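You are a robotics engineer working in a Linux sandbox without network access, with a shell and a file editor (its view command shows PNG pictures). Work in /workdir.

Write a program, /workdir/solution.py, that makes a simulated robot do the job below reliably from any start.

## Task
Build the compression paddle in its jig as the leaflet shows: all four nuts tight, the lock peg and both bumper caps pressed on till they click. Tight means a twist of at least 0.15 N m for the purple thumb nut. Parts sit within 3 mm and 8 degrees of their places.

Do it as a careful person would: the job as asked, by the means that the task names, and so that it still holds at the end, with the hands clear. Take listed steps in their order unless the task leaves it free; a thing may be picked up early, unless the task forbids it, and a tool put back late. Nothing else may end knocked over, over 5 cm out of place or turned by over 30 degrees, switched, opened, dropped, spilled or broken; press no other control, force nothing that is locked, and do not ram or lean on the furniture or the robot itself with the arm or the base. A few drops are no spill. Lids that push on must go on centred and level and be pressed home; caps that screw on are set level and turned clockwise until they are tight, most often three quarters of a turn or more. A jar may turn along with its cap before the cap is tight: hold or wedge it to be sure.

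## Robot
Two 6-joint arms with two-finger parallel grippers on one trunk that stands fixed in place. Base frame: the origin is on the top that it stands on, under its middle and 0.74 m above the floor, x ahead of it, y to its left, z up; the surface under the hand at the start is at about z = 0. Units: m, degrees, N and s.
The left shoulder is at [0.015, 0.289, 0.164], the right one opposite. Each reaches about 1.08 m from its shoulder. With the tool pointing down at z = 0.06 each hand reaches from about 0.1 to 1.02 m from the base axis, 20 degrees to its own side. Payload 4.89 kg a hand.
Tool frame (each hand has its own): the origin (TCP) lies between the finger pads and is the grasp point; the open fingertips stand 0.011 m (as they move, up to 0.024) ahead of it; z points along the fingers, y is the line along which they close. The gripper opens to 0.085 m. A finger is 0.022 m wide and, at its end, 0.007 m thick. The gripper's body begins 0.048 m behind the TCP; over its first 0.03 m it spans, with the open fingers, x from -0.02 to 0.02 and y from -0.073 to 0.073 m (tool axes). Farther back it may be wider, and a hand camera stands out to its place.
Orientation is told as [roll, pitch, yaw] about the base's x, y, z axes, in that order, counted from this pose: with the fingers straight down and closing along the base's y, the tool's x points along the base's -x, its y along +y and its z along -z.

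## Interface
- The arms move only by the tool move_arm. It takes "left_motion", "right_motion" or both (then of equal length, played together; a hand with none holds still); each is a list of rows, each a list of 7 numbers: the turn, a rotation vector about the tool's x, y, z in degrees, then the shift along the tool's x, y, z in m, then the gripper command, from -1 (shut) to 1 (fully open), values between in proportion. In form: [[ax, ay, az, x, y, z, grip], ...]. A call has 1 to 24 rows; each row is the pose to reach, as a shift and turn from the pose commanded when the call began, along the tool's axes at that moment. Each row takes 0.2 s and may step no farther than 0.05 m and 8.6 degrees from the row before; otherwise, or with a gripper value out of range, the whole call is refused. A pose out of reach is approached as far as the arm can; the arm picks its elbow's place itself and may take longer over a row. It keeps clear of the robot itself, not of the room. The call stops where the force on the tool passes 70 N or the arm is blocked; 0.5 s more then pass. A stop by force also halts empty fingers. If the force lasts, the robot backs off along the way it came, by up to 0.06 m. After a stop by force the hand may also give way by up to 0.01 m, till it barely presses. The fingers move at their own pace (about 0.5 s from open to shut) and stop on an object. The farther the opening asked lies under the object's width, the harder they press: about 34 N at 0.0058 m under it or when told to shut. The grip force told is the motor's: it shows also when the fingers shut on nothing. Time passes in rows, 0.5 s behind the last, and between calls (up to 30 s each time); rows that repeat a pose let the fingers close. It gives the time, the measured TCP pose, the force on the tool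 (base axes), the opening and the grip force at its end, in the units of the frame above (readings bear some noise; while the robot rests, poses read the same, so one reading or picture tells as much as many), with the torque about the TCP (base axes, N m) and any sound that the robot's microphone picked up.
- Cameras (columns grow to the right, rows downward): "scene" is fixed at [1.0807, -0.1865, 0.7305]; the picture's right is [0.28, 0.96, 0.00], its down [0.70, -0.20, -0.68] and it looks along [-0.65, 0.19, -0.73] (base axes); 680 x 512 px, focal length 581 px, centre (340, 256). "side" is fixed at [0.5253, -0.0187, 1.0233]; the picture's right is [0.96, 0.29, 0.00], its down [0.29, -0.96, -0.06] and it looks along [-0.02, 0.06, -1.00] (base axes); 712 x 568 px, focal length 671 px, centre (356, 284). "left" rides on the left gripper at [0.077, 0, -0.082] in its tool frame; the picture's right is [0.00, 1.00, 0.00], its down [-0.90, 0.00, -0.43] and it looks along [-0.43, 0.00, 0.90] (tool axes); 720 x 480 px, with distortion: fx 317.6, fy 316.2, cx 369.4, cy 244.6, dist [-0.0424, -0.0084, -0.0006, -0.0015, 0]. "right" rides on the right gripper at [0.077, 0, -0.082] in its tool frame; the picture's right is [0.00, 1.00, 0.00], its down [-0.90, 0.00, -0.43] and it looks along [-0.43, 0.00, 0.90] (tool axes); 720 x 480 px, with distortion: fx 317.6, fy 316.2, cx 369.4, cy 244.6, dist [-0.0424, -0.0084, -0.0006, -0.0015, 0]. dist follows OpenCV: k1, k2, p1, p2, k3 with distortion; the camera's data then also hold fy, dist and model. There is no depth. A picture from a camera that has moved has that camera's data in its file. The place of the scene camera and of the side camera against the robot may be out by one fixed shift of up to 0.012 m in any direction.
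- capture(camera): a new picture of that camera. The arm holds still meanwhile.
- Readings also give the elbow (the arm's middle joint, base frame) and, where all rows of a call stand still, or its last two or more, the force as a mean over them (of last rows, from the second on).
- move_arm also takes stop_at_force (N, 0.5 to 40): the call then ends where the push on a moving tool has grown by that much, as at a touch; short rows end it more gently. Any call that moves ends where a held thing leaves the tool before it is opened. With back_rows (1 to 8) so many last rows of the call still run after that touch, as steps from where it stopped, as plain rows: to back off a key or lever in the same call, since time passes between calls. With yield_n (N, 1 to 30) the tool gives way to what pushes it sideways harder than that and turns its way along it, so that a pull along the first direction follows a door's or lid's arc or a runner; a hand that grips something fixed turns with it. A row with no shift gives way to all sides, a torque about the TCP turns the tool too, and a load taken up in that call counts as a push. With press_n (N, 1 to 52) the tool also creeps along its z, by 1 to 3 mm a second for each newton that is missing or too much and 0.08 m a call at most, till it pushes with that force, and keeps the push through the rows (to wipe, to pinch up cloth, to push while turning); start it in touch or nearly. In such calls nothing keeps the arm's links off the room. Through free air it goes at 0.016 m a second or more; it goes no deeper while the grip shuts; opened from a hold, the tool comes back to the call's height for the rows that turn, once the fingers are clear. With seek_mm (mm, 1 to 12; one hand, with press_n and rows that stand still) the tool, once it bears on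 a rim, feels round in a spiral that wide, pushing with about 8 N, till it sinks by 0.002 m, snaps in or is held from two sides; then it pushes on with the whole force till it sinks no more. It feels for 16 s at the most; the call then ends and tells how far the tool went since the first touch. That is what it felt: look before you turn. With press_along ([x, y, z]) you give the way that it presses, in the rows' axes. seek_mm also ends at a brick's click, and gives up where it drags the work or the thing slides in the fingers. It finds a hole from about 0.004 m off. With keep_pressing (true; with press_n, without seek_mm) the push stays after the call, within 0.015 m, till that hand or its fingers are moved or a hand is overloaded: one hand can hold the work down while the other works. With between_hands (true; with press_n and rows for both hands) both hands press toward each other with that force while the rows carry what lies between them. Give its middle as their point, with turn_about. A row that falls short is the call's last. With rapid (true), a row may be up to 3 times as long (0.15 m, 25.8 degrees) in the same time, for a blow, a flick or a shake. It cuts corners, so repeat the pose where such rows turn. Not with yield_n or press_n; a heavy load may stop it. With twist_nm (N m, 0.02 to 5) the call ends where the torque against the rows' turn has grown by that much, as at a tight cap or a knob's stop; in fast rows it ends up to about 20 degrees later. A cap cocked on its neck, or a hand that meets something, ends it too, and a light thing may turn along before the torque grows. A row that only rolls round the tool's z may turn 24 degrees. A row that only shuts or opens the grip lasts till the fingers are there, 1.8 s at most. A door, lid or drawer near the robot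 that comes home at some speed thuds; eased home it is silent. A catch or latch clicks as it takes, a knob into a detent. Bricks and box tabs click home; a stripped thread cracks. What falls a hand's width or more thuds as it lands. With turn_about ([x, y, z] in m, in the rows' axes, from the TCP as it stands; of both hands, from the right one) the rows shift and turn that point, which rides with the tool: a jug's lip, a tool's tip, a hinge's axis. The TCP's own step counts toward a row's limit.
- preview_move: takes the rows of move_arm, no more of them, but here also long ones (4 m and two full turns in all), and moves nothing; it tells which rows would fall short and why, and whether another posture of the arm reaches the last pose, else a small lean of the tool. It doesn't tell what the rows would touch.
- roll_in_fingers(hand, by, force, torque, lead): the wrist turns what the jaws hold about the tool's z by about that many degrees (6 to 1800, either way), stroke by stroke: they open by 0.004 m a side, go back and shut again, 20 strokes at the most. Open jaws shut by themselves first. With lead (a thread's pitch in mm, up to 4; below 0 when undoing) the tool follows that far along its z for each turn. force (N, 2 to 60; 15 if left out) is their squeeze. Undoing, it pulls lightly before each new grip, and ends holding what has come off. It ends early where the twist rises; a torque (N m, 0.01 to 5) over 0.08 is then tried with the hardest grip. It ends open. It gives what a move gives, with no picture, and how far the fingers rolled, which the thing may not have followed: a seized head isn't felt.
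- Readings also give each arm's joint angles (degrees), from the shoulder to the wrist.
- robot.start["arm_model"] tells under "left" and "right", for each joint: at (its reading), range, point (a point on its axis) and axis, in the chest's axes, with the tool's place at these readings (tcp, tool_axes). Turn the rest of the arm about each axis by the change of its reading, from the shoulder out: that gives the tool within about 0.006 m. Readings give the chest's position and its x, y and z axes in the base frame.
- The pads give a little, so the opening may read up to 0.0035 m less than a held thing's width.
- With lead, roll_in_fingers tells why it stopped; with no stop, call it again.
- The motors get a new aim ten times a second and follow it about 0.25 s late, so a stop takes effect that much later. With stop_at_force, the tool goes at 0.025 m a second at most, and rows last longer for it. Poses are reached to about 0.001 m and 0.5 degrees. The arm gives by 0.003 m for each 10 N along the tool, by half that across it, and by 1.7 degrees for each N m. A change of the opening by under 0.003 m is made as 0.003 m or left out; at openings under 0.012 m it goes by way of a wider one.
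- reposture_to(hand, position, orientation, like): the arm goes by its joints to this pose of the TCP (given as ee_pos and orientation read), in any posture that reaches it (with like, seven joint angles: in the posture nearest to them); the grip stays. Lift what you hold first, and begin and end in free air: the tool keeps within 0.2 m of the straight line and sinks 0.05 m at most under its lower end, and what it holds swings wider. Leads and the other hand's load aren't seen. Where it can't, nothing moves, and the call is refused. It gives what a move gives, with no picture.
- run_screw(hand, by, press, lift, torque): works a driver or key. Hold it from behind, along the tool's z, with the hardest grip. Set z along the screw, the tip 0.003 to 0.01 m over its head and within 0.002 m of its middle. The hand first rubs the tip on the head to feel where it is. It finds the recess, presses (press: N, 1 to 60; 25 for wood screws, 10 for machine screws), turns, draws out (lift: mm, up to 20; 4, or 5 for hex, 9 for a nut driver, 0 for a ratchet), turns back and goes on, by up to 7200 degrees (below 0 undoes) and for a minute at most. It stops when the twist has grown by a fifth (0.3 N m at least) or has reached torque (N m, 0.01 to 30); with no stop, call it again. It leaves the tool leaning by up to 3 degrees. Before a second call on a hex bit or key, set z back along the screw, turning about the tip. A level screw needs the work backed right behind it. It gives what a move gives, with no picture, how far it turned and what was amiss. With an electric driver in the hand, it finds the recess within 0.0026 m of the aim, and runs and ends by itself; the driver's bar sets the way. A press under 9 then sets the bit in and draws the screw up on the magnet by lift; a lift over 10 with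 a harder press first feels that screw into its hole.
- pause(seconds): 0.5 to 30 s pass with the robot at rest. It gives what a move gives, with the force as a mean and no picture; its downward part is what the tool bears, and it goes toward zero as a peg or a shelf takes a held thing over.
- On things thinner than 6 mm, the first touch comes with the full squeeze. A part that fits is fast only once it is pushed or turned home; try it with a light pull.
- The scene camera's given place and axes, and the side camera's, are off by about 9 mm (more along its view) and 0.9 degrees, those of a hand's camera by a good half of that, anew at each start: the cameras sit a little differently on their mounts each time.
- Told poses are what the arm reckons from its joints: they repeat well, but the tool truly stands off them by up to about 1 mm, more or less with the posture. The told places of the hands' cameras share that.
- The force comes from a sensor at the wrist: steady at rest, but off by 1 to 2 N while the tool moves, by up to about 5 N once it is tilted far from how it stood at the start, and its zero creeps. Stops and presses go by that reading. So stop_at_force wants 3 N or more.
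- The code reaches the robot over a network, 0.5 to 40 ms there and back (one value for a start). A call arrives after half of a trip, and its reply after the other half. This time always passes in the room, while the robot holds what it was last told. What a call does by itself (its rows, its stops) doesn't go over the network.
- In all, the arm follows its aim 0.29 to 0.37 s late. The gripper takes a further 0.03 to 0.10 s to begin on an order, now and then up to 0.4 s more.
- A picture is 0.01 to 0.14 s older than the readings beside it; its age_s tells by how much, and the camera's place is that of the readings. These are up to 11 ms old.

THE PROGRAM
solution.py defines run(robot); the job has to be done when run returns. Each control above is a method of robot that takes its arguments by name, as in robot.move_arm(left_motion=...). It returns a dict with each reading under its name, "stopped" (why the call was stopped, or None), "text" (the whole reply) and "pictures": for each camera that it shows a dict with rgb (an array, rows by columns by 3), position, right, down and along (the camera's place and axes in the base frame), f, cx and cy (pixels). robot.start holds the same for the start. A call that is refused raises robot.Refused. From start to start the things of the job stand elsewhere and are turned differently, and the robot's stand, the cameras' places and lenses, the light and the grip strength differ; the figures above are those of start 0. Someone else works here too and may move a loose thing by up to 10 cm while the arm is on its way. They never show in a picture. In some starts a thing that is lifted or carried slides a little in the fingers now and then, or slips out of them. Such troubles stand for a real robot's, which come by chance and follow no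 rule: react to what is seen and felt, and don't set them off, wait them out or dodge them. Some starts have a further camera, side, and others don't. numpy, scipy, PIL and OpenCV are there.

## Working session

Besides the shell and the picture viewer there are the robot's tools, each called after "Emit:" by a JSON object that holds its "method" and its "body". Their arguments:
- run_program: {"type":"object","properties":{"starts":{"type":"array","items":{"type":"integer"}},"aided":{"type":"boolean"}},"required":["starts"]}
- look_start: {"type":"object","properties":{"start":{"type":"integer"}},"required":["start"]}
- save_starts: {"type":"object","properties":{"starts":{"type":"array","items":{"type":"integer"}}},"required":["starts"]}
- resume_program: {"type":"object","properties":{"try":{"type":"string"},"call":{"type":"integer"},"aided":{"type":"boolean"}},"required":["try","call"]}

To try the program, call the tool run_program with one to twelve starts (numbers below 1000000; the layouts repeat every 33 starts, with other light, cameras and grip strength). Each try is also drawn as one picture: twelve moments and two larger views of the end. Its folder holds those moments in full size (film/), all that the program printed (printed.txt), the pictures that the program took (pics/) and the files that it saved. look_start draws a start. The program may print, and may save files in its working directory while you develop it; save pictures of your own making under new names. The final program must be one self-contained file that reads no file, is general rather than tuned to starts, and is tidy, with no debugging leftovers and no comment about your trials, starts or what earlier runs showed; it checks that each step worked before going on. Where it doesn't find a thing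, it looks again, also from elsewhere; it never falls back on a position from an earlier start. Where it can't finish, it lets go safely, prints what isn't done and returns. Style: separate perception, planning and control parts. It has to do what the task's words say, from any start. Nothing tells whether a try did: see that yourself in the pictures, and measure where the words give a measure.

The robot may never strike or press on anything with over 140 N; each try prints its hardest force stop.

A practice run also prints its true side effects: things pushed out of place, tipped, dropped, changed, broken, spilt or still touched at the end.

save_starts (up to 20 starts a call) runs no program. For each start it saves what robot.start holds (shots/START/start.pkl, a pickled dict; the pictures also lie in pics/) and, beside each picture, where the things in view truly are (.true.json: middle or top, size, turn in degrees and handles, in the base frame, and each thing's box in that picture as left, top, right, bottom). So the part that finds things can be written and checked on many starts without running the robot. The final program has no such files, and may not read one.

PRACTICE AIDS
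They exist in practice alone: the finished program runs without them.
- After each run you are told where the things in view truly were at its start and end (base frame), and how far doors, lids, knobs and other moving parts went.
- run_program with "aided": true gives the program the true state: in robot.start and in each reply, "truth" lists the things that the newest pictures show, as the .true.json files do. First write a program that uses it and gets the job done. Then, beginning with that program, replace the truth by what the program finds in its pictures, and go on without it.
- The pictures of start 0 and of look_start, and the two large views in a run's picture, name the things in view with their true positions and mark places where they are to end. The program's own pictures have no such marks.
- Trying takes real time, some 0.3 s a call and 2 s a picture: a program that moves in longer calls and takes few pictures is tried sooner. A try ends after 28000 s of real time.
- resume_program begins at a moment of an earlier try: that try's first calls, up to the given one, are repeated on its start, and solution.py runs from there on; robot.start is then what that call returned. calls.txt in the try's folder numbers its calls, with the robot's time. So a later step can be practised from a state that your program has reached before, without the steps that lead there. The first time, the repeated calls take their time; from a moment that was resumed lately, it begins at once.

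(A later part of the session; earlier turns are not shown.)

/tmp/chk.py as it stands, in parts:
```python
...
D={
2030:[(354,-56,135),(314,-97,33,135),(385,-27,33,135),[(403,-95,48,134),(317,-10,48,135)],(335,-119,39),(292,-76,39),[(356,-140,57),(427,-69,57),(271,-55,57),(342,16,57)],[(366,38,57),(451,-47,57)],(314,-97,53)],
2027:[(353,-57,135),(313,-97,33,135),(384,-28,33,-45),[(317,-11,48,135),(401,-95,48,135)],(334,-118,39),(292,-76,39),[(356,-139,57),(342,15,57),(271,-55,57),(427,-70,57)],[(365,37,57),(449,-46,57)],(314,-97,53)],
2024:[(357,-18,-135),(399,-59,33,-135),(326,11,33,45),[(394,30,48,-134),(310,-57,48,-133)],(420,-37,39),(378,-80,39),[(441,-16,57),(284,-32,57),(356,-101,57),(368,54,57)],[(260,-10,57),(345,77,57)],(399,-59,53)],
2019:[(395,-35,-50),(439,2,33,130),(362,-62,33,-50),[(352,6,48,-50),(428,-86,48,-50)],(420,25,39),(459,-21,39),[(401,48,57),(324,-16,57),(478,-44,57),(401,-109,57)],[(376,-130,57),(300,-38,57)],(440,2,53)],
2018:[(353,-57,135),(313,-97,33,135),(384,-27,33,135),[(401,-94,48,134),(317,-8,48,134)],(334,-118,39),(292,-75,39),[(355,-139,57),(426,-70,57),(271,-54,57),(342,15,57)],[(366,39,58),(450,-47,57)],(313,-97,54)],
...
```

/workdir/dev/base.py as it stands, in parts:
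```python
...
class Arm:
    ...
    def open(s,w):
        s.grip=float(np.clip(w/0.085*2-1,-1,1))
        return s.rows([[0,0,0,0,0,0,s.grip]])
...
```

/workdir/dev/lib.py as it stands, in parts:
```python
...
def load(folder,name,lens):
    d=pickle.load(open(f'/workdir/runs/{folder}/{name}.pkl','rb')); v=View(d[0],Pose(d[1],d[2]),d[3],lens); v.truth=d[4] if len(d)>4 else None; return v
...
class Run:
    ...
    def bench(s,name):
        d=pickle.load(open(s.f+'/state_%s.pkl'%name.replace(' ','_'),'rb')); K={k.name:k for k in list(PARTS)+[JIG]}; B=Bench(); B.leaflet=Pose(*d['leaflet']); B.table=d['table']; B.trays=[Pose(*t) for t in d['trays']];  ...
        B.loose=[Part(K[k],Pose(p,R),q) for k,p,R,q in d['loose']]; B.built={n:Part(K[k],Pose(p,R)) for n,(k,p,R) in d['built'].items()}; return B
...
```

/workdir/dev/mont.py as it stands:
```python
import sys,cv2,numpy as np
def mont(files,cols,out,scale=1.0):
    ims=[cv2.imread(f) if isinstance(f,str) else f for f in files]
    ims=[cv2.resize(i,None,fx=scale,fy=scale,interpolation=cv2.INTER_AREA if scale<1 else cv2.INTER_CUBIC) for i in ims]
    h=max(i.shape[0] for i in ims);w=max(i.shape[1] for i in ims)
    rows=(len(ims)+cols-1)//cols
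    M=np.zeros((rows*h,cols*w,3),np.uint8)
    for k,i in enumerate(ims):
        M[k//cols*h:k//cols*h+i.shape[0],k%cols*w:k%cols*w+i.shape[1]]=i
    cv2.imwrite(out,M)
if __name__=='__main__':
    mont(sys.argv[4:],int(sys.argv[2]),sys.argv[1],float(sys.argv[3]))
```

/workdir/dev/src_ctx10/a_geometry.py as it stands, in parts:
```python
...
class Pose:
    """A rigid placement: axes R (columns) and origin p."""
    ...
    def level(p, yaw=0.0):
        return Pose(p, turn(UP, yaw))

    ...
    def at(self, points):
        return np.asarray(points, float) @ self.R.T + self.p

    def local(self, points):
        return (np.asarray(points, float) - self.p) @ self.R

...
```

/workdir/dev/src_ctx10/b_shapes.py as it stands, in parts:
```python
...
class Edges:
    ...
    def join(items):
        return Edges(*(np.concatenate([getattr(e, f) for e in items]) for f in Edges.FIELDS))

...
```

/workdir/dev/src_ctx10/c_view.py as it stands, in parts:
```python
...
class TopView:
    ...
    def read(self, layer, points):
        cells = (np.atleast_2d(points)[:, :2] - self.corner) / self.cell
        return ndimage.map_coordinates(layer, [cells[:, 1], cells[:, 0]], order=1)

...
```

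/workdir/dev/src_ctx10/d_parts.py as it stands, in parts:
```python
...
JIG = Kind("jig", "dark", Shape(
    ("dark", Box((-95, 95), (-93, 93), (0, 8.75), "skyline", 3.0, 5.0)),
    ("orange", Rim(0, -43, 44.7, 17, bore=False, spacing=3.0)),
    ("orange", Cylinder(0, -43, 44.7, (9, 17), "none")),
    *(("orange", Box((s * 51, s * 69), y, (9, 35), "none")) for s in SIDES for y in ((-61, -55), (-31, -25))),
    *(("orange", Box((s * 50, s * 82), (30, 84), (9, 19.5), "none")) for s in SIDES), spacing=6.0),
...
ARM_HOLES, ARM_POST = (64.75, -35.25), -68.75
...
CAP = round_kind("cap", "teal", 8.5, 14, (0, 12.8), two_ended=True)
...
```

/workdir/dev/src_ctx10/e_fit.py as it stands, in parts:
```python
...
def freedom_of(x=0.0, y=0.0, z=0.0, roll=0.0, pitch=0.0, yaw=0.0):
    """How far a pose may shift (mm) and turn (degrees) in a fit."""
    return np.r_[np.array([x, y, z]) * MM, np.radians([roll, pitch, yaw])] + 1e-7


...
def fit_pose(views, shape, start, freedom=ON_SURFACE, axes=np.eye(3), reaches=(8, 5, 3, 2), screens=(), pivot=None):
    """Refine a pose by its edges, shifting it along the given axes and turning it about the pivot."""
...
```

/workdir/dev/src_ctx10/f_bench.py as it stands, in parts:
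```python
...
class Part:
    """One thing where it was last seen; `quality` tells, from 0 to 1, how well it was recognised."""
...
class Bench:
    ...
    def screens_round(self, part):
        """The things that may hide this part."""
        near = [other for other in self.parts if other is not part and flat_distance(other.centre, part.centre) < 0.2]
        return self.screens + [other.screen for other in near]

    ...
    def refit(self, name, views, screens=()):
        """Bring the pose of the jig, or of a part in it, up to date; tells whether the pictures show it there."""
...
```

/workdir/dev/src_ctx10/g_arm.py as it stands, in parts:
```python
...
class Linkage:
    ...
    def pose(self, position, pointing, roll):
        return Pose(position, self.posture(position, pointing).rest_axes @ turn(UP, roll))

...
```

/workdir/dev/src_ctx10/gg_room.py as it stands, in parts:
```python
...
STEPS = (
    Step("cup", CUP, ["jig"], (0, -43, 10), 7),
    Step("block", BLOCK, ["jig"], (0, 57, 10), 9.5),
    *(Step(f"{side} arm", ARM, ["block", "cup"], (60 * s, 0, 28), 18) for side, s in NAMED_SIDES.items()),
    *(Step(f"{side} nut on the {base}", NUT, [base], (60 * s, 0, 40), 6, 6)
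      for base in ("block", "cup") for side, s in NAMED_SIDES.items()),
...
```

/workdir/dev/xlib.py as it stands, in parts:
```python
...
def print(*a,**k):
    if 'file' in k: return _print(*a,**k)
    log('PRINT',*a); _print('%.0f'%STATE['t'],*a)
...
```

View /tmp/ends.png

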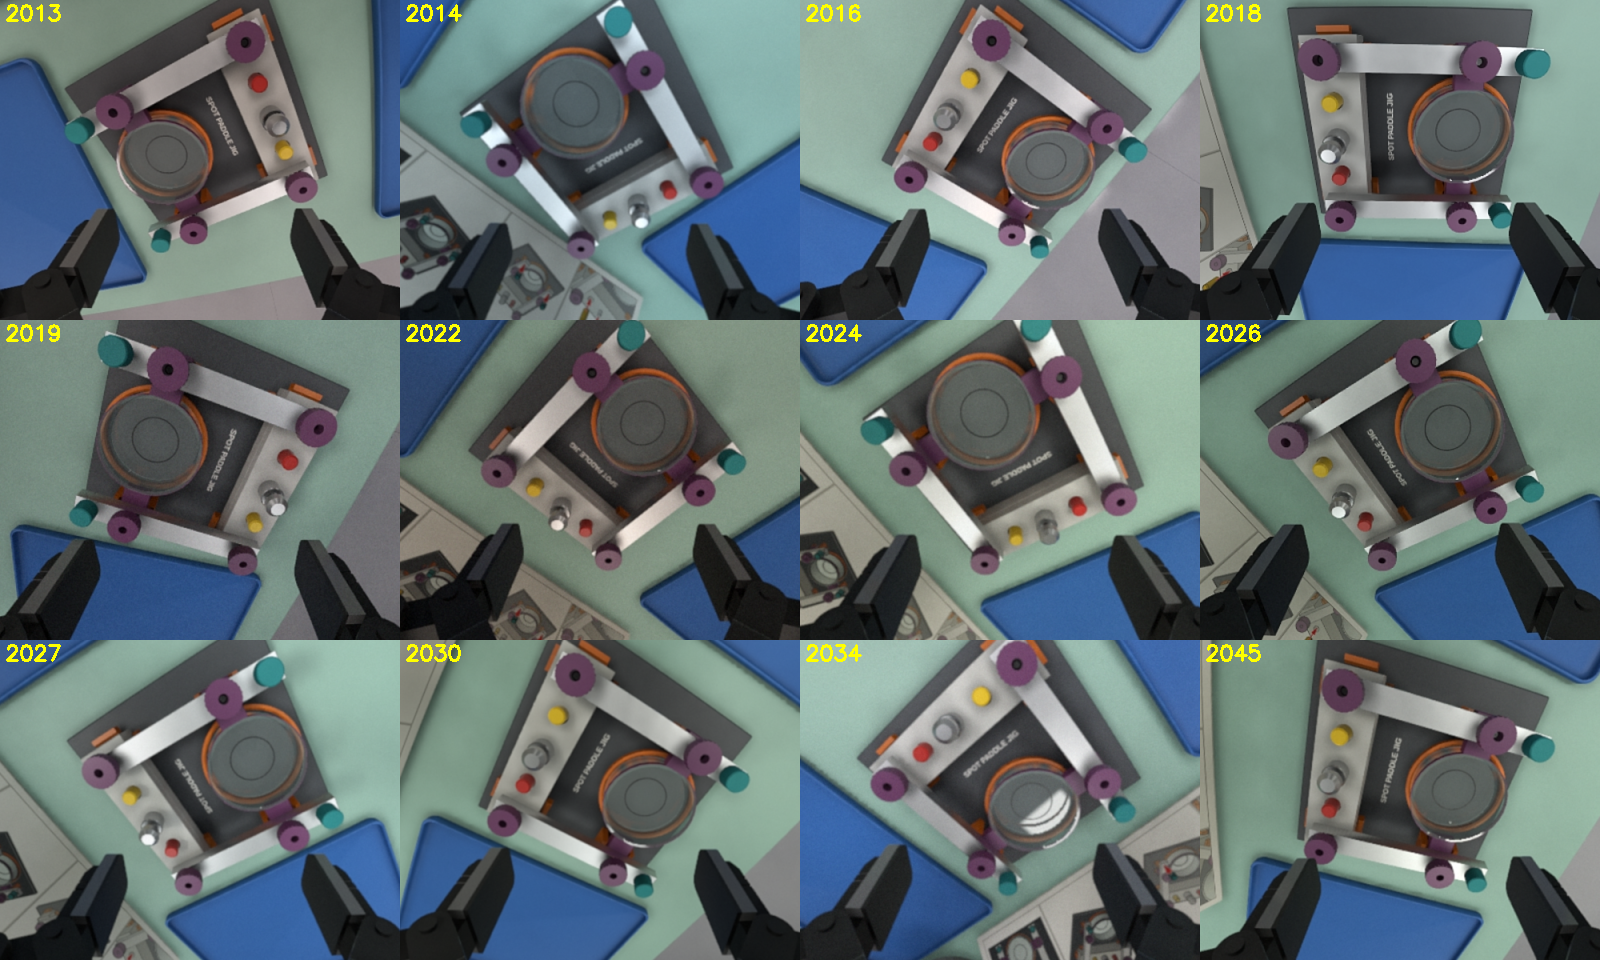

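```bash
cd /workdir && cat >> /tmp/chk.py <<'E'
print()
np.set_printoptions(precision=1,suppress=True,sign='+',floatmode='fixed')
A=[]
for s,(j,b,c,arms,r,y,nuts,caps,peg) in D.items():
    a=np.radians(j[2]); R=np.array([[np.cos(a),-np.sin(a)],[np.sin(a),np.cos(a)]]); loc=lambda p:(np.array(p[:2])-j[:2])@R
    near=lambda ps,q:min((loc(p)-q for p in ps),key=np.linalg.norm)
    row=[loc(b)-(0,57),loc(c)-(0,-43),near(arms,(-60,-7.75)),near(arms,(60,-7.75)),near(nuts,(-60,57)),near(nuts,(60,57)),near(nuts,(-60,-43)),near(nuts,(60,-43)),near(caps,(-60,-76.5)),near(caps,(60,-76.5))]
    A.append(row); print(s,*row)
print('     block      cup        armL        armR       nutBL      nutBR      nutCL     nutCR      capL      capR')
print('mean',*np.mean(A,0)); print('std ',*np.std(A,0))
E
python3 /tmp/chk.py | tail -16; ls shots/0; python3 - <<'E'
import json,glob
for f in glob.glob('/workdir/shots/0/**/*.true.json',recursive=True)[:1]:
    print(f); print(json.dumps(json.load(open(f)))[:1500])
E
```

```text
2030 [-0.7 +0.3] [-1.4 +0.6] [-2.2 +0.7] [-1.3 +1.4] [-0.8 +1.0] [-0.6 +1.0] [-0.8 +0.6] [-0.6 +0.6] [-2.2 +1.5] [-2.0 +1.5]
2027 [-0.0 -0.4] [-1.4 +0.6] [-0.8 +0.7] [-2.0 +0.7] [-0.1 -1.1] [-0.6 -0.4] [-1.5 -0.1] [-1.3 -0.1] [-0.1 +0.8] [-2.0 +1.5]
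2024 [-0.7 +1.7] [+1.4 +0.6] [-0.1 -0.0] [+0.8 +2.1] [-0.8 +1.0] [-0.6 +1.0] [+1.3 -0.1] [+1.5 +1.3] [+1.3 +0.8] [+2.9 +2.3]
2019 [-0.1 +0.5] [-0.5 +0.4] [+1.0 +1.2] [+0.3 +0.2] [+0.3 +0.9] [+0.2 +0.8] [-0.2 +0.8] [+0.5 +0.0] [+1.2 +1.8] [+0.6 +0.9]
2018 [-0.0 -0.4] [-0.7 -0.1] [-0.1 -0.0] [+0.1 -1.4] [+0.6 -0.4] [+0.1 -1.1] [-0.8 +0.6] [-1.3 -0.1] [-1.5 +0.8] [-1.3 -0.6]
2016 [-0.1 +0.5] [-1.3 +1.0] [-1.1 +0.3] [-1.3 +1.5] [-0.4 +0.2] [+0.2 +0.8] [-1.6 +0.7] [-1.6 +0.5] [-3.0 +1.4] [-2.4 +2.0]
2045 [-0.7 +0.3] [-1.4 +0.6] [-1.5 -0.0] [-1.3 +1.4] [-0.8 +1.0] [-0.6 +1.0] [-1.5 +1.3] [-2.0 +0.6] [-2.2 +0.1] [-2.0 +1.5]
2013 [-0.3 +0.7] [-0.3 +0.6] [-0.4 +0.8] [-0.9 +0.6] [-0.2 +0.1] [-0.7 -0.1] [-0.8 +0.8] [-0.4 +1.2] [-0.1 +1.0] [-0.5 +0.8]
2014 [-1.7 +0.7] [+1.0 +1.1] [+0.0 +0.4] [-1.3 +1.7] [-1.1 +0.0] [-1.5 +0.8] [+0.2 +0.2] [+0.3 +1.8] [+1.2 +1.2] [-0.1 +2.5]
2026 [-0.0 -0.4] [-1.4 -0.8] [-1.5 -0.0] [-2.0 -0.7] [-0.8 -0.4] [-0.6 -0.4] [-1.5 -0.1] [-2.0 -0.8] [-2.9 +0.8] [-2.7 -0.6]
2034 [+0.7 -0.2] [+0.9 +0.5] [+1.1 -0.2] [+0.3 +0.2] [+0.4 -0.5] [+1.0 +0.2] [+0.6 +0.2] [+0.5 +0.0] [+2.0 +1.2] [+0.6 +0.9]
2022 [-1.0 -0.4] [-0.6 -0.9] [+0.0 -1.1] [-1.9 -1.1] [-0.4 -1.5] [-0.2 +0.6] [-0.1 -0.5] [-0.5 -0.5] [+1.2 -0.2] [-2.1 -0.3]
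     block      cup        armL        armR       nutBL      nutBR      nutCL     nutCR      capL      capR
mean [-0.4 +0.2] [-0.5 +0.3] [-0.5 +0.2] [-0.9 +0.5] [-0.3 +0.0] [-0.3 +0.3] [-0.6 +0.4] [-0.6 +0.4] [-0.4 +1.0] [-0.9 +1.1]
std  [+0.6 +0.6] [+1.0 +0.6] [+1.0 +0.6] [+0.9 +1.1] [+0.5 +0.8] [+0.6 +0.7] [+0.9 +0.5] [+1.1 +0.7] [+1.8 +0.5] [+1.6 +1.0]
pics
start.pkl
/workdir/shots/0/pics/000_side.true.json
{"time_s": 0.0, "things": [{"name": "black paddle jig", "centre": [0.387, -0.049, 0.018], "size": [0.19, 0.186, 0.035], "yaw": 56.0, "tilt": 0, "foot_top_z": [0.0, 0.035], "box": [174, 233, 350, 409]}, {"name": "grey carrier block", "centre": [0.504, -0.26, 0.027], "size": [0.15, 0.04, 0.046], "yaw": 135.0, "tilt": 0, "foot_top_z": [0.004, 0.051], "box": [259, 428, 333, 537]}, {"name": "clear spot cup", "centre": [0.143, 0.09, 0.027], "size": [0.142, 0.08, 0.046], "yaw": 136.0, "tilt": 0, "foot_top_z": [0.004, 0.051], "box": [101, 141, 162, 230]}, {"name": "silver side arm", "centre": [0.544, -0.199, 0.014], "size": [0.018, 0.158, 0.02], "yaw": -135.0, "tilt": 0, "foot_top_z": [0.004, 0.024], "box": [304, 397, 366, 498]}, {"name": "red coding pin", "centre": [0.624, -0.004, 0.006], "size": [0.012, 0.012, 0.024], "yaw": 132.0, "tilt": 90, "foot_top_z": [-0.002, 0.014], "box": [414, 329, 431, 342]}, {"name": "silver side arm", "centre": [0.585, -0.158, 0.014], "size": [0.018, 0.158, 0.02], "yaw": -135.0, "tilt": 0, "foot_top_z": [0.004, 0.024], "box": [338, 378, 400, 479]}, {"name": "yellow coding pin", "centre": [0.68, -0.129, 0.016], "size": [0.012, 0.012, 0.024], "yaw": 143.0, "tilt": 0, "foot_top_z": [0.004, 0.028], "box": [431, 423, 441, 433]}, {"name": "purple thumb nut", "centre": [0.265, 0.121, 0.011], "size": [0.024, 0.024, 0.014], "yaw": 136.0, "tilt": 0, "foot_top_z":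 [0.004, 0.018], "box": [208, 181, 225, 199]}, {"name": "purple thumb nut", "centre": [0.184, 0.264, 
```

```bash
cd /workdir/dev && grep -n "class Run" -A32 lib.py; grep -E "STEP|inspect" ../runs/035_start1026/log.txt | head -60
```

```text
39:class Run:
40-    def __init__(s,f):
41-        s.f='/workdir/runs/'+f; s.S=pickle.load(open(s.f+'/shots.pkl','rb')); s.lens=Lens(); s.lens.mount=Pose(*s.S[-1]['mount']); s.lens.gain=s.S[-1]['gain']
42-    def __getitem__(s,n):
43-        d=s.S[n]; pic=dict(d['pic']); pic['rgb']=np.ascontiguousarray(cv2.imread(s.f+'/v%03d.png'%n)[...,::-1]); v=View(pic,Pose(d['p'],d['R']),d['opening'],s.lens); v.truth=d['truth']; v.who=d['who']; v.n=n; return v
44-    def bench(s,name):
45-        d=pickle.load(open(s.f+'/state_%s.pkl'%name.replace(' ','_'),'rb')); K={k.name:k for k in list(PARTS)+[JIG]}; B=Bench(); B.leaflet=Pose(*d['leaflet']); B.table=d['table']; B.trays=[Pose(*t) for t in d['trays']]; B.clutter=d['clutter']
46-        B.loose=[Part(K[k],Pose(p,R),q) for k,p,R,q in d['loose']]; B.built={n:Part(K[k],Pose(p,R)) for n,(k,p,R) in d['built'].items()}; return B
47-def show(view,items=(),box=None,k=1.0,gain=1.1,text=None,matches=None,pad=20):
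48-    pts=[np.zeros((0,2))]
49-    for shape,pose in items:
50-        e,_=edges_in_sight(view,shape,pose,0,()); pts.append(view.project(pose.at(e.point)))
51-    pts=np.concatenate(pts); H,W=view.raw.shape[:2]
52-    if box=='auto': lo=np.clip(pts.min(0)-pad,0,[W-9,H-9]).astype(int); hi=np.clip(pts.max(0)+pad,lo+8,[W,H]).astype(int)
53-    elif box is None: lo,hi=np.array([0,0]),np.array([W,H])
54-    else: lo,hi=np.array(box[:2]),np.array(box[2:])
55-    if k>20: k=k/max(hi-lo)
56-    im=np.clip((view.raw[lo[1]:hi[1],lo[0]:hi[0]]*view.lens.gain)[...,::-1]*gain,0,255).astype(np.uint8)
57-    im=cv2.resize(im,None,fx=k,fy=k,interpolation=cv2.INTER_CUBIC if k>=1 else cv2.INTER_AREA)
58-    for P,c in ((pts,(0,255,0)),(matches.pixels if matches else [],(0,0,255))):
59-        for p in P: cv2.circle(im,tuple(np.round(((p-lo+0.5)*k-0.5)*16).astype(int).tolist()),12,c,-1,cv2.LINE_AA,4)
60-    if text: cv2.putText(im,str(text),(3,14),0,.5,(0,255,255))
61-    return im
  40.3 STEP cup loose 13 call 25
  92.0   look 15 secure/inspect/look_at
  95.0   look 16 secure/inspect/look_at
  95.0 STEP block loose 12 call 43
 127.3   look 20 secure/inspect/look_at
 130.3   look 21 secure/inspect/look_at
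 130.3 STEP left arm loose 11 call 61
 161.4   look 25 secure/inspect/look_at
 164.6   look 26 secure/inspect/look_at
 164.6 STEP right arm loose 10 call 79
 195.4   look 30 secure/inspect/look_at
 198.6   look 31 secure/inspect/look_at
 198.6 STEP left nut on the block loose 9 call 97
 387.7   look 35 secure/inspect/look_at
 390.6   look 36 secure/inspect/look_at
 390.6 STEP right nut on the block loose 8 call 119
 581.1   look 40 secure/inspect/look_at
 584.1   look 41 secure/inspect/look_at
 584.1 STEP left nut on the cup loose 8 call 141
 759.5   look 45 secure/inspect/look_at
 762.7   look 46 secure/inspect/look_at
 762.7 STEP right nut on the cup loose 7 call 162
 972.2   look 52 secure/inspect/look_at
 975.2   look 53 secure/inspect/look_at
 975.2 STEP yellow pin loose 6 call 197
1008.0   look 57 secure/inspect/look_at
1011.0   look 58 secure/inspect/look_at
1011.0 STEP red pin loose 6 call 217
1040.0   look 62 secure/inspect/look_at
1042.9   look 63 secure/inspect/look_at
1042.9 STEP lock peg loose 5 call 235
1132.0   look 69 secure/inspect/look_at
1135.0   look 70 secure/inspect/look_at
1135.0 STEP left cap loose 4 call 275
1198.5   look 76 secure/inspect/look_at
1201.5   look 77 secure/inspect/look_at
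1201.5 STEP right cap loose 1 call 315
1267.0   look 83 secure/inspect/look_at
1269.9   look 84 secure/inspect/look_at
```

```bash
cd /workdir/dev && cat > t_shear.py <<'E'
from lib import *
np.set_printoptions(precision=1,suppress=True,sign='+',floatmode='fixed',linewidth=220)
def track(run):
    R=Run(run); names=[s.name for s in STEPS]; L=open(R.f+'/log.txt').read().split('\n'); groups=[]; cur=None
    for l in L:
        if ' STEP ' in l: cur=[]; groups.append(cur)
        elif 'secure/inspect' in l and cur is not None: cur.append(int(l.split()[2]))
    out=[]
    for i,g in enumerate(groups):
        if len(g)<2: continue
        B=R.bench(names[min(i+1,len(names)-1)]); V=[R[n] for n in g[-2:]]
        for _ in range(2):
            for n in ('jig','cup','block','left arm','right arm'):
                if n in B.built:
                    p=B.built[n]; f=fit_pose(V,p.kind.shape,p.pose,freedom_of(x=3,y=3,yaw=2),reaches=(5,3,2),screens=B.screens_round(p))
                    if f.share>.4: p.pose=f.pose
        J=B.jig; row=[]
        for n,pt,nom in (('block',(0,0,0),(0,57)),('cup',(0,0,0),(0,-43)),('left arm',(ARM_POST/1000,0,0),(-60,-76.5)),('right arm',(ARM_POST/1000,0,0),(60,-76.5))):
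            if n in B.built:
                P=B.built[n].pose; row.append('%s %s'%(n[:5],J.local(P.at(pt))[:2]*1000-nom)+(' %+.1f°'%((P.yaw-J.yaw+90)%180-90) if 'arm' not in n else ''))
        out.append('%-24s jig %s %.1f  '%(names[i],J.p[:2]*1000,J.yaw)+'  '.join(row))
    print(run); print('\n'.join(out))
if __name__=='__main__':
    for r in sys.argv[1:]: track(r)
E
python3 t_shear.py 035_start1026 035_start1028 035_start1029 035_start1031 035_start1023
```

```text
035_start1026
cup                      jig [+398.8  +20.9] 130.3  cup [-0.5 +0.3] -0.1°
block                    jig [+398.8  +20.9] 130.3  block [-0.4 -0.6] +0.0°  cup [-0.9 +0.3] -0.1°
left arm                 jig [+398.8  +21.0] 130.3  block [-0.5 -0.5] +0.0°  cup [-1.0 +0.3] +0.2°  left  [-1.4 -0.8]
right arm                jig [+398.9  +21.2] 130.3  block [-0.4 -0.8] +0.0°  cup [+0.0 +0.3] -0.0°  left  [-1.3 -0.9]  right [-1.4 -0.4]
left nut on the block    jig [+398.8  +21.1] 130.3  block [+0.4 +0.2] +0.3°  cup [-1.1 +0.1] -0.0°  left  [-1.1 +0.2]  right [-2.6 +0.2]
right nut on the block   jig [+398.8  +21.1] 130.3  block [+0.4 -0.2] +0.2°  cup [-1.0 +0.4] +0.2°  left  [-1.5 -0.2]  right [-1.5 +1.1]
left nut on the cup      jig [+398.8  +20.9] 130.3  block [-0.1 -0.0] -0.1°  cup [-0.8 +0.3] +0.1°  left  [-2.4 +0.4]  right [-2.7 +1.1]
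right nut on the cup     jig [+398.9  +21.3] 130.3  block [-0.5 -0.3] +0.1°  cup [-0.9 -0.1] +0.2°  left  [-2.5 -0.1]  right [-2.7 +0.9]
yellow pin               jig [+398.9  +20.8] 130.3  block [-0.3 -0.1] +0.0°  cup [-0.9 -0.2] +0.4°  left  [-2.6 -0.2]  right [-2.7 +0.8]
red pin                  jig [+398.7  +21.0] 130.2  block [-0.2 -0.3] +0.1°  cup [-0.7 -0.3] +0.2°  left  [-2.4 -0.4]  right [-2.6 +0.7]
lock peg                 jig [+398.6  +20.8] 130.3  block [-0.4 -0.1] +0.1°  cup [-0.8 +0.3] +0.5°  left  [-2.5 -0.2]  right [-2.6 +1.0]
left cap                 jig [+398.7  +20.9] 130.3  block [+0.8 +0.5] -0.0°  cup [+0.0 +0.7] +0.1°  left  [-1.6 +0.3]  right [-1.7 +1.6]
right cap                jig [+398.7  +20.9] 130.3  block [-0.5 +0.6] -0.1°  cup [-1.2 +1.0] +0.2°  left  [-3.3 +0.4]  right [-3.3 +0.7]
035_start1028
cup                      jig [+352.6  -57.3] 134.9  cup [+0.2 -0.0] +0.0°
block                    jig [+352.7  -57.1] 134.9  block [+0.1 +0.1] -0.2°  cup [-0.2 -0.0] +0.1°
left arm                 jig [+352.9  -57.2] 134.9  block [-0.0 +0.1] -0.2°  cup [-0.2 -0.1] +0.2°  left  [-0.9 +0.7]
right arm                jig [+352.9  -57.2] 135.0  block [+0.1 +0.1] -0.2°  cup [+0.5 -0.1] -0.1°  left  [-0.8 +0.8]  right [-0.3 +0.7]
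left nut on the block    jig [+352.8  -57.0] 135.0  block [+0.2 +0.1] +0.3°  cup [-0.8 +0.2] -0.4°  left  [-0.5 -0.3]  right [-1.9 +0.5]
right nut on the block   jig [+352.9  -57.1] 135.0  block [+0.5 -0.1] +0.4°  cup [-0.5 -0.0] +0.0°  left  [-0.1 -1.0]  right [-1.3 +0.8]
left nut on the cup      jig [+353.1  -56.9] 135.1  block [+0.3 -0.0] +0.4°  cup [+0.2 -0.2] -0.1°  left  [-0.2 -0.4]  right [-1.5 +0.7]
right nut on the cup     jig [+352.9  -56.6] 135.0  block [-0.1 -0.1] +0.5°  cup [+0.1 -0.2] -0.2°  left  [-0.5 -0.8]  right [-1.7 +0.7]
yellow pin               jig [+352.8  -56.6] 135.1  block [+0.4 -0.2] +0.4°  cup [+0.1 -0.7] -0.1°  left  [-0.3 -0.7]  right [-1.6 +0.3]
red pin                  jig [+352.9  -56.7] 135.0  block [+0.2 -0.1] +0.3°  cup [+0.1 +0.1] +0.0°  left  [-0.6 -0.5]  right [-1.6 +0.4]
lock peg                 jig [+352.9  -56.8] 135.0  block [-0.0 -0.2] +0.4°  cup [+0.2 -0.6] -0.2°  left  [-0.6 -0.6]  right [-1.8 +0.3]
left cap                 jig [+353.0  -56.7] 135.0  block [+0.4 +0.1] +0.1°  cup [+0.2 -0.3] -0.4°  left  [-0.7 -0.0]  right [-1.9 +0.5]
right cap                jig [+352.6  -56.6] 135.0  block [-0.7 +0.2] +0.1°  cup [-1.3 -0.2] -0.5°  left  [-2.0 -0.3]  right [-3.2 +0.3]
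035_start1029
cup                      jig [+394.3  -36.0] -50.1  cup [+0.1 -0.4] -0.2°
block                    jig [+394.3  -36.0] -50.1  block [+0.2 +0.3] -0.2°  cup [+0.3 +0.1] -0.1°
left arm                 jig [+394.4  -36.0] -50.1  block [+0.5 -0.0] -0.2°  cup [+0.7 -0.2] -0.2°  left  [-0.4 -0.6]
right arm                jig [+394.5  -35.8] -50.1  block [+0.5 -0.0] -0.2°  cup [+0.9 -0.4] -0.3°  left  [-0.3 -0.5]  right [+0.9 -1.3]
left nut on the block    jig [+394.3  -36.1] -50.0  block [-0.5 +0.1] +0.2°  cup [+0.0 -0.4] -0.3°  left  [+0.5 -0.8]  right [+0.8 +0.1]
right nut on the block   jig [+394.4  -35.9] -50.1  block [+0.2 -0.3] +0.2°  cup [-0.4 +0.1] -0.1°  left  [+1.2 -0.9]  right [+1.1 +0.5]
left nut on the cup      jig [+394.5  -35.9] -50.1  block [-0.7 +0.4] -0.1°  cup [-0.6 +0.3] +0.4°  left  [-0.5 +0.1]  right [-0.8 +0.6]
right nut on the cup     jig [+394.4  -35.9] -50.1  block [-0.5 +0.3] -0.1°  cup [-0.4 -0.1] +0.7°  left  [-0.1 -0.4]  right [-0.2 +0.6]
yellow pin               jig [+394.2  -36.0] -50.1  block [-0.4 +0.3] -0.1°  cup [-0.3 -0.1] +0.5°  left  [-0.0 -0.2]  right [-0.2 +0.6]
red pin                  jig [+394.4  -35.8] -50.1  block [-0.6 +0.3] -0.1°  cup [-0.5 -0.1] +0.5°  left  [-0.1 -0.1]  right [-0.2 +0.5]
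lock peg                 jig [+394.4  -35.7] -50.1  block [-0.0 +0.5] -0.1°  cup [-0.5 +0.5] +0.5°  left  [+0.1 -0.2]  right [-0.0 +0.4]
left cap                 jig [+394.4  -35.9] -50.1  block [+0.7 +0.6] -0.1°  cup [-0.5 +0.7] +0.4°  left  [+0.9 -0.3]  right [+0.8 +0.5]
right cap                jig [+394.5  -36.0] -50.1  block [+0.4 +0.3] -0.3°  cup [+0.4 +0.1] +0.3°  left  [+0.3 -0.2]  right [+0.1 +0.2]
035_start1031
cup                      jig [+371.1  -10.3] 133.3  cup [-0.5 -0.7] +0.1°
block                    jig [+371.1  -10.2] 133.3  block [+0.6 +0.3] +0.1°  cup [-0.8 -0.7] +0.1°
left arm                 jig [+371.1  -10.3] 133.3  block [+0.4 +0.3] +0.1°  cup [-1.0 -0.5] +0.1°  left  [-1.8 +0.2]
right arm                jig [+371.2  -10.2] 133.3  block [+0.5 +0.4] +0.1°  cup [-0.1 -0.5] -0.1°  left  [-1.8 +0.2]  right [-1.7 +0.2]
left nut on the block    jig [+371.5  -10.6] 133.3  block [+0.5 +0.1] +0.2°  cup [-0.2 -0.6] -0.2°  left  [-0.4 +0.1]  right [-1.8 +0.2]
right nut on the block   jig [+371.0  -10.5] 133.3  block [+0.6 -0.5] +0.2°  cup [-0.5 -0.3] -0.4°  left  [-0.2 -0.9]  right [-1.0 +0.4]
left nut on the cup      jig [+371.1  -10.4] 133.3  block [-0.4 -0.1] +0.4°  cup [-0.3 -0.1] +0.4°  left  [-0.8 -0.1]  right [-1.6 +0.9]
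right nut on the cup     jig [+371.1  -10.3] 133.2  block [-0.3 +0.0] +0.4°  cup [+0.0 +0.5] +0.5°  left  [-0.4 -0.3]  right [-1.2 +1.3]
yellow pin               jig [+371.1  -10.6] 133.2  block [-0.0 -0.3] +0.4°  cup [+0.2 -0.6] +0.1°  left  [-0.2 -0.7]  right [-1.2 +0.8]
red pin                  jig [+371.0  -10.3] 133.2  block [-0.0 -0.1] +0.4°  cup [+0.1 -0.3] -0.1°  left  [-0.6 -0.7]  right [-1.2 +0.8]
lock peg                 jig [+370.9  -10.4] 133.2  block [-0.5 +0.0] +0.5°  cup [-1.1 +0.2] +0.3°  left  [-0.7 -0.0]  right [-1.5 +1.3]
left cap                 jig [+371.1  -10.4] 133.3  block [-0.6 -0.2] +0.3°  cup [-1.3 -0.0] +0.2°  left  [-1.2 -1.0]  right [-2.0 +0.9]
right cap                jig [+371.0  -10.1] 133.2  block [-0.7 +0.3] -0.1°  cup [-1.6 +0.2] -0.7°  left  [-2.3 -0.1]  right [-3.0 -0.0]
035_start1023
cup                      jig [+414.9   -0.8] 54.3  cup [-0.8 -0.2] -0.2°
block                    jig [+414.9   -1.1] 54.3  block [+0.4 -0.2] +0.2°  cup [-1.3 -0.4] -0.2°
left arm                 jig [+414.9   -0.9] 54.3  block [+0.5 -0.2] +0.2°  cup [-1.6 -0.2] -0.4°  left  [-2.3 +0.5]
right arm                jig [+414.9   -0.9] 54.3  block [+0.3 -0.3] +0.2°  cup [-1.9 -0.1] -0.4°  left  [-2.4 +0.5]  right [-2.8 -0.8]
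left nut on the block    jig [+414.8   -0.6] 54.3  block [+0.3 +0.4] +0.2°  cup [-0.9 +0.1] -0.3°  left  [-0.5 +0.8]  right [-2.5 -0.3]
right nut on the block   jig [+414.9   -0.4] 54.2  block [-0.2 -0.4] +0.2°  cup [-2.1 -0.0] +0.5°  left  [-1.1 -0.3]  right [+1.0 -0.1]
left nut on the cup      jig [+415.0   -0.8] 54.1  block [-0.4 +0.4] +0.1°  cup [-1.7 +0.4] +0.1°  left  [-1.4 +0.5]  right [+0.8 +0.6]
right nut on the cup     jig [+415.1   -0.7] 54.1  block [-0.3 -0.3] +0.2°  cup [-1.9 -0.0] +0.1°  left  [-1.0 -0.5]  right [+1.2 -0.3]
yellow pin               jig [+415.1   -0.8] 54.1  block [+0.1 -0.5] +0.2°  cup [-1.8 -0.5] +0.2°  left  [-0.9 -0.5]  right [+1.1 -0.4]
red pin                  jig [+415.0   -0.6] 54.1  block [+0.1 -0.4] +0.2°  cup [-1.9 +0.4] +0.9°  left  [-0.9 -0.4]  right [+1.1 -0.4]
lock peg                 jig [+414.8   -0.7] 54.1  block [+0.2 -0.5] +0.1°  cup [-1.7 -0.3] +0.3°  left  [-0.8 -0.4]  right [+1.2 -0.1]
left cap                 jig [+415.0   -0.8] 54.2  block [+0.4 -0.3] +0.4°  cup [-1.8 -0.4] +0.4°  left  [+0.1 -0.3]  right [+2.0 +0.2]
right cap                jig [+415.1   -0.7] 54.1  block [-0.5 +0.6] -0.0°  cup [-1.8 +1.1] +0.1°  left  [-1.7 +0.4]  right [+0.5 +0.1]
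```

```bash
cd /workdir
cd dev && cat > t_shear2.py <<'E'
from lib import *
np.set_printoptions(precision=1,suppress=True,sign='+',floatmode='fixed',linewidth=220)
A=[]
for f in sorted(glob.glob('/workdir/runs/035_start*/log.txt')+glob.glob('/workdir/runs/025_start*/log.txt')):
    run=f.split('/')[-2]; L=open(f).read().split('\n')
    if not any('paddle is built' in l for l in L): continue
    R=Run(run); g=[int(l.split()[2]) for l in L if 'secure/inspect' in l]; V=[R[n] for n in g[-2:]]
    B=R.bench('right cap'); B.built['right cap']=Part(CAP,STEPS[-1].seat(B))
    ok=[B.refit(n,V) for n in ('cup','block','left arm','right arm','jig')]
    J=B.jig; nom=np.array([(-60,-76.5),(60,-76.5)])
    seat=np.array([J.local(s.seat(B).p)[:2]*1000 for s in STEPS[-2:]])-nom
    for s in STEPS[-2:]: B.built[s.name].pose=s.seat(B); ok.append(B.refit(s.name,V))
    direct=np.array([J.local(B.built[s.name].pose.p)[:2]*1000 for s in STEPS[-2:]])-nom
    T=V[-1].truth; caps=[np.array(t['centre']) for t in T if 'cap' in t['name']]; jt=[t for t in T if 'jig' in t['name']][0]
    Jt=Pose.level((*jt['centre'][:2],0),jt['yaw']); tr=np.array([min((Jt.local(c)[:2]*1000-n for c in caps),key=np.linalg.norm) for n in nom])
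    A.append((seat,direct,tr)); print(run,''.join('01'[o] for o in ok),'seat',*seat,'direct',*direct,'truth',*tr)
A=np.array(A)
for n,d in (('seat-direct',A[:,0]-A[:,1]),('seat-truth',A[:,0]-A[:,2]),('direct-truth',A[:,1]-A[:,2])): print(n,'mean',*d.mean(0),'std',*d.std(0))
print('norm seat',np.sort(np.linalg.norm(A[:,0],axis=-1).max(1))); print('norm direct',np.sort(np.linalg.norm(A[:,1],axis=-1).max(1)))
E
python3 t_shear2.py
```

```text
025_start106 1111111 seat [-1.5 -0.6] [-1.3 +0.9] direct [-1.9 -0.1] [-1.4 +0.1] truth [-1.5 +0.8] [-1.3 +0.8]
025_start24 1111111 seat [-2.2 +0.4] [-2.5 +0.2] direct [-2.4 +1.0] [-2.3 +0.7] truth [-2.9 +0.8] [-2.7 +0.8]
025_start25 1111111 seat [-0.4 +0.6] [-1.4 -0.2] direct [-0.8 +1.2] [-1.5 +0.6] truth [-0.8 +1.5] [-1.3 +0.8]
025_start26 1111111 seat [-0.0 -0.4] [-0.4 +0.8] direct [-0.3 +0.1] [-0.2 +1.2] truth [-0.1 +0.8] [-0.6 +1.5]
025_start27 1111111 seat [-2.1 -0.1] [-2.2 +0.4] direct [-2.6 +0.6] [-2.1 +0.9] truth [-1.5 +0.8] [-1.3 +0.8]
025_start28 1111111 seat [-0.5 -0.5] [-0.5 +0.9] direct [-0.8 +0.2] [-0.6 +0.9] truth [-0.8 +0.1] [+0.1 +0.8]
025_start29 1111111 seat [+1.2 +0.5] [+1.2 +0.3] direct [+1.2 +1.4] [+1.4 +0.7] truth [+1.4 +1.5] [+2.0 +1.4]
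025_start30 1111111 seat [-0.7 +0.5] [-0.7 +0.8] direct [-1.2 +1.1] [-0.8 +1.3] truth [-1.1 +0.8] [-1.2 +2.1]
025_start31 1111111 seat [+0.7 -0.6] [+0.0 -0.7] direct [+0.6 +0.1] [+0.3 -0.1] truth [+2.0 +0.1] [+0.8 +0.1]
025_start32 1111111 seat [+0.6 -0.4] [-0.9 +0.8] direct [+0.3 +0.0] [-0.8 -0.2] truth [+0.6 +0.1] [+0.1 +0.8]
025_start5 1111111 seat [-0.7 +0.2] [-0.4 +0.6] direct [-1.0 +0.7] [-0.5 +1.1] truth [-0.8 +0.1] [-0.6 +0.1]
025_start7 1111111 seat [-1.8 +0.6] [-2.3 +1.1] direct [-2.0 +1.2] [-2.2 +1.7] truth [-2.2 +1.5] [-2.0 +1.5]
035_start1000 1111111 seat [+0.3 -0.4] [-0.2 +0.0] direct [-0.1 -0.0] [-0.3 +0.5] truth [-0.1 -0.6] [-0.6 +0.1]
035_start1023 1111111 seat [-1.6 +0.4] [+0.5 +0.1] direct [-2.2 +0.1] [+0.7 +0.7] truth [-1.4 +1.0] [+1.1 +1.0]
035_start1025 1111111 seat [-0.5 +0.0] [-1.8 +0.1] direct [-0.6 +0.7] [-1.8 -0.3] truth [-1.5 +0.8] [-2.7 +0.8]
035_start1026 1111111 seat [-3.2 +0.4] [-3.3 +0.9] direct [-3.4 +1.0] [-3.1 +1.3] truth [-3.0 +1.4] [-2.4 +2.0]
035_start1028 1111111 seat [-2.0 -0.3] [-3.2 +0.3] direct [-2.3 +0.4] [-3.2 +0.9] truth [-2.2 +0.1] [-4.1 +0.8]
035_start1029 1111111 seat [+0.3 -0.2] [+0.2 +0.3] direct [+0.3 +0.3] [+0.5 +0.7] truth [+0.6 +1.0] [+0.6 +0.9]
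035_start1031 1111111 seat [-2.2 -0.3] [-3.0 +1.0] direct [-2.4 +0.7] [-3.0 +1.0] truth [-2.4 +0.7] [-2.9 +1.4]
035_start1032 1111111 seat [-2.2 +0.1] [-2.0 -0.1] direct [-2.8 +0.5] [-2.2 +0.0] truth [-1.5 +0.8] [-1.3 +0.8]
035_start1034 1111111 seat [+1.1 +1.3] [+1.1 +0.9] direct [+1.0 +1.8] [+1.1 +1.3] truth [+1.4 +1.9] [+1.6 +1.2]
035_start1037 1111111 seat [-1.1 -0.6] [-1.2 -0.2] direct [-1.3 +0.1] [-1.3 +0.6] truth [-0.1 -0.6] [-0.6 +1.5]
035_start1038 1111111 seat [-1.1 +0.3] [-0.8 +0.0] direct [-1.4 +1.0] [-0.6 +0.7] truth [-1.9 +0.5] [-2.1 -0.5]
seat-direct mean [+0.3 -0.6] [-0.1 -0.3] std [+0.2 +0.2] [+0.1 +0.4]
seat-truth mean [+0.0 -0.7] [-0.2 -0.6] std [+0.6 +0.4] [+0.6 +0.6]
direct-truth mean [-0.3 -0.1] [-0.1 -0.2] std [+0.6 +0.4] [+0.6 +0.6]
norm seat [+0.4 +0.5 +0.8 +0.9 +0.9 +1.0 +1.1 +1.2 +1.2 +1.3 +1.3 +1.5 +1.6 +1.6 +1.7 +1.8 +2.2 +2.2 +2.5 +2.6 +3.1 +3.2 +3.4]
norm direct [+0.6 +0.6 +0.8 +0.8 +1.1 +1.2 +1.2 +1.4 +1.6 +1.6 +1.7 +1.8 +1.9 +1.9 +2.0 +2.2 +2.6 +2.6 +2.8 +2.8 +3.2 +3.3 +3.5]
```

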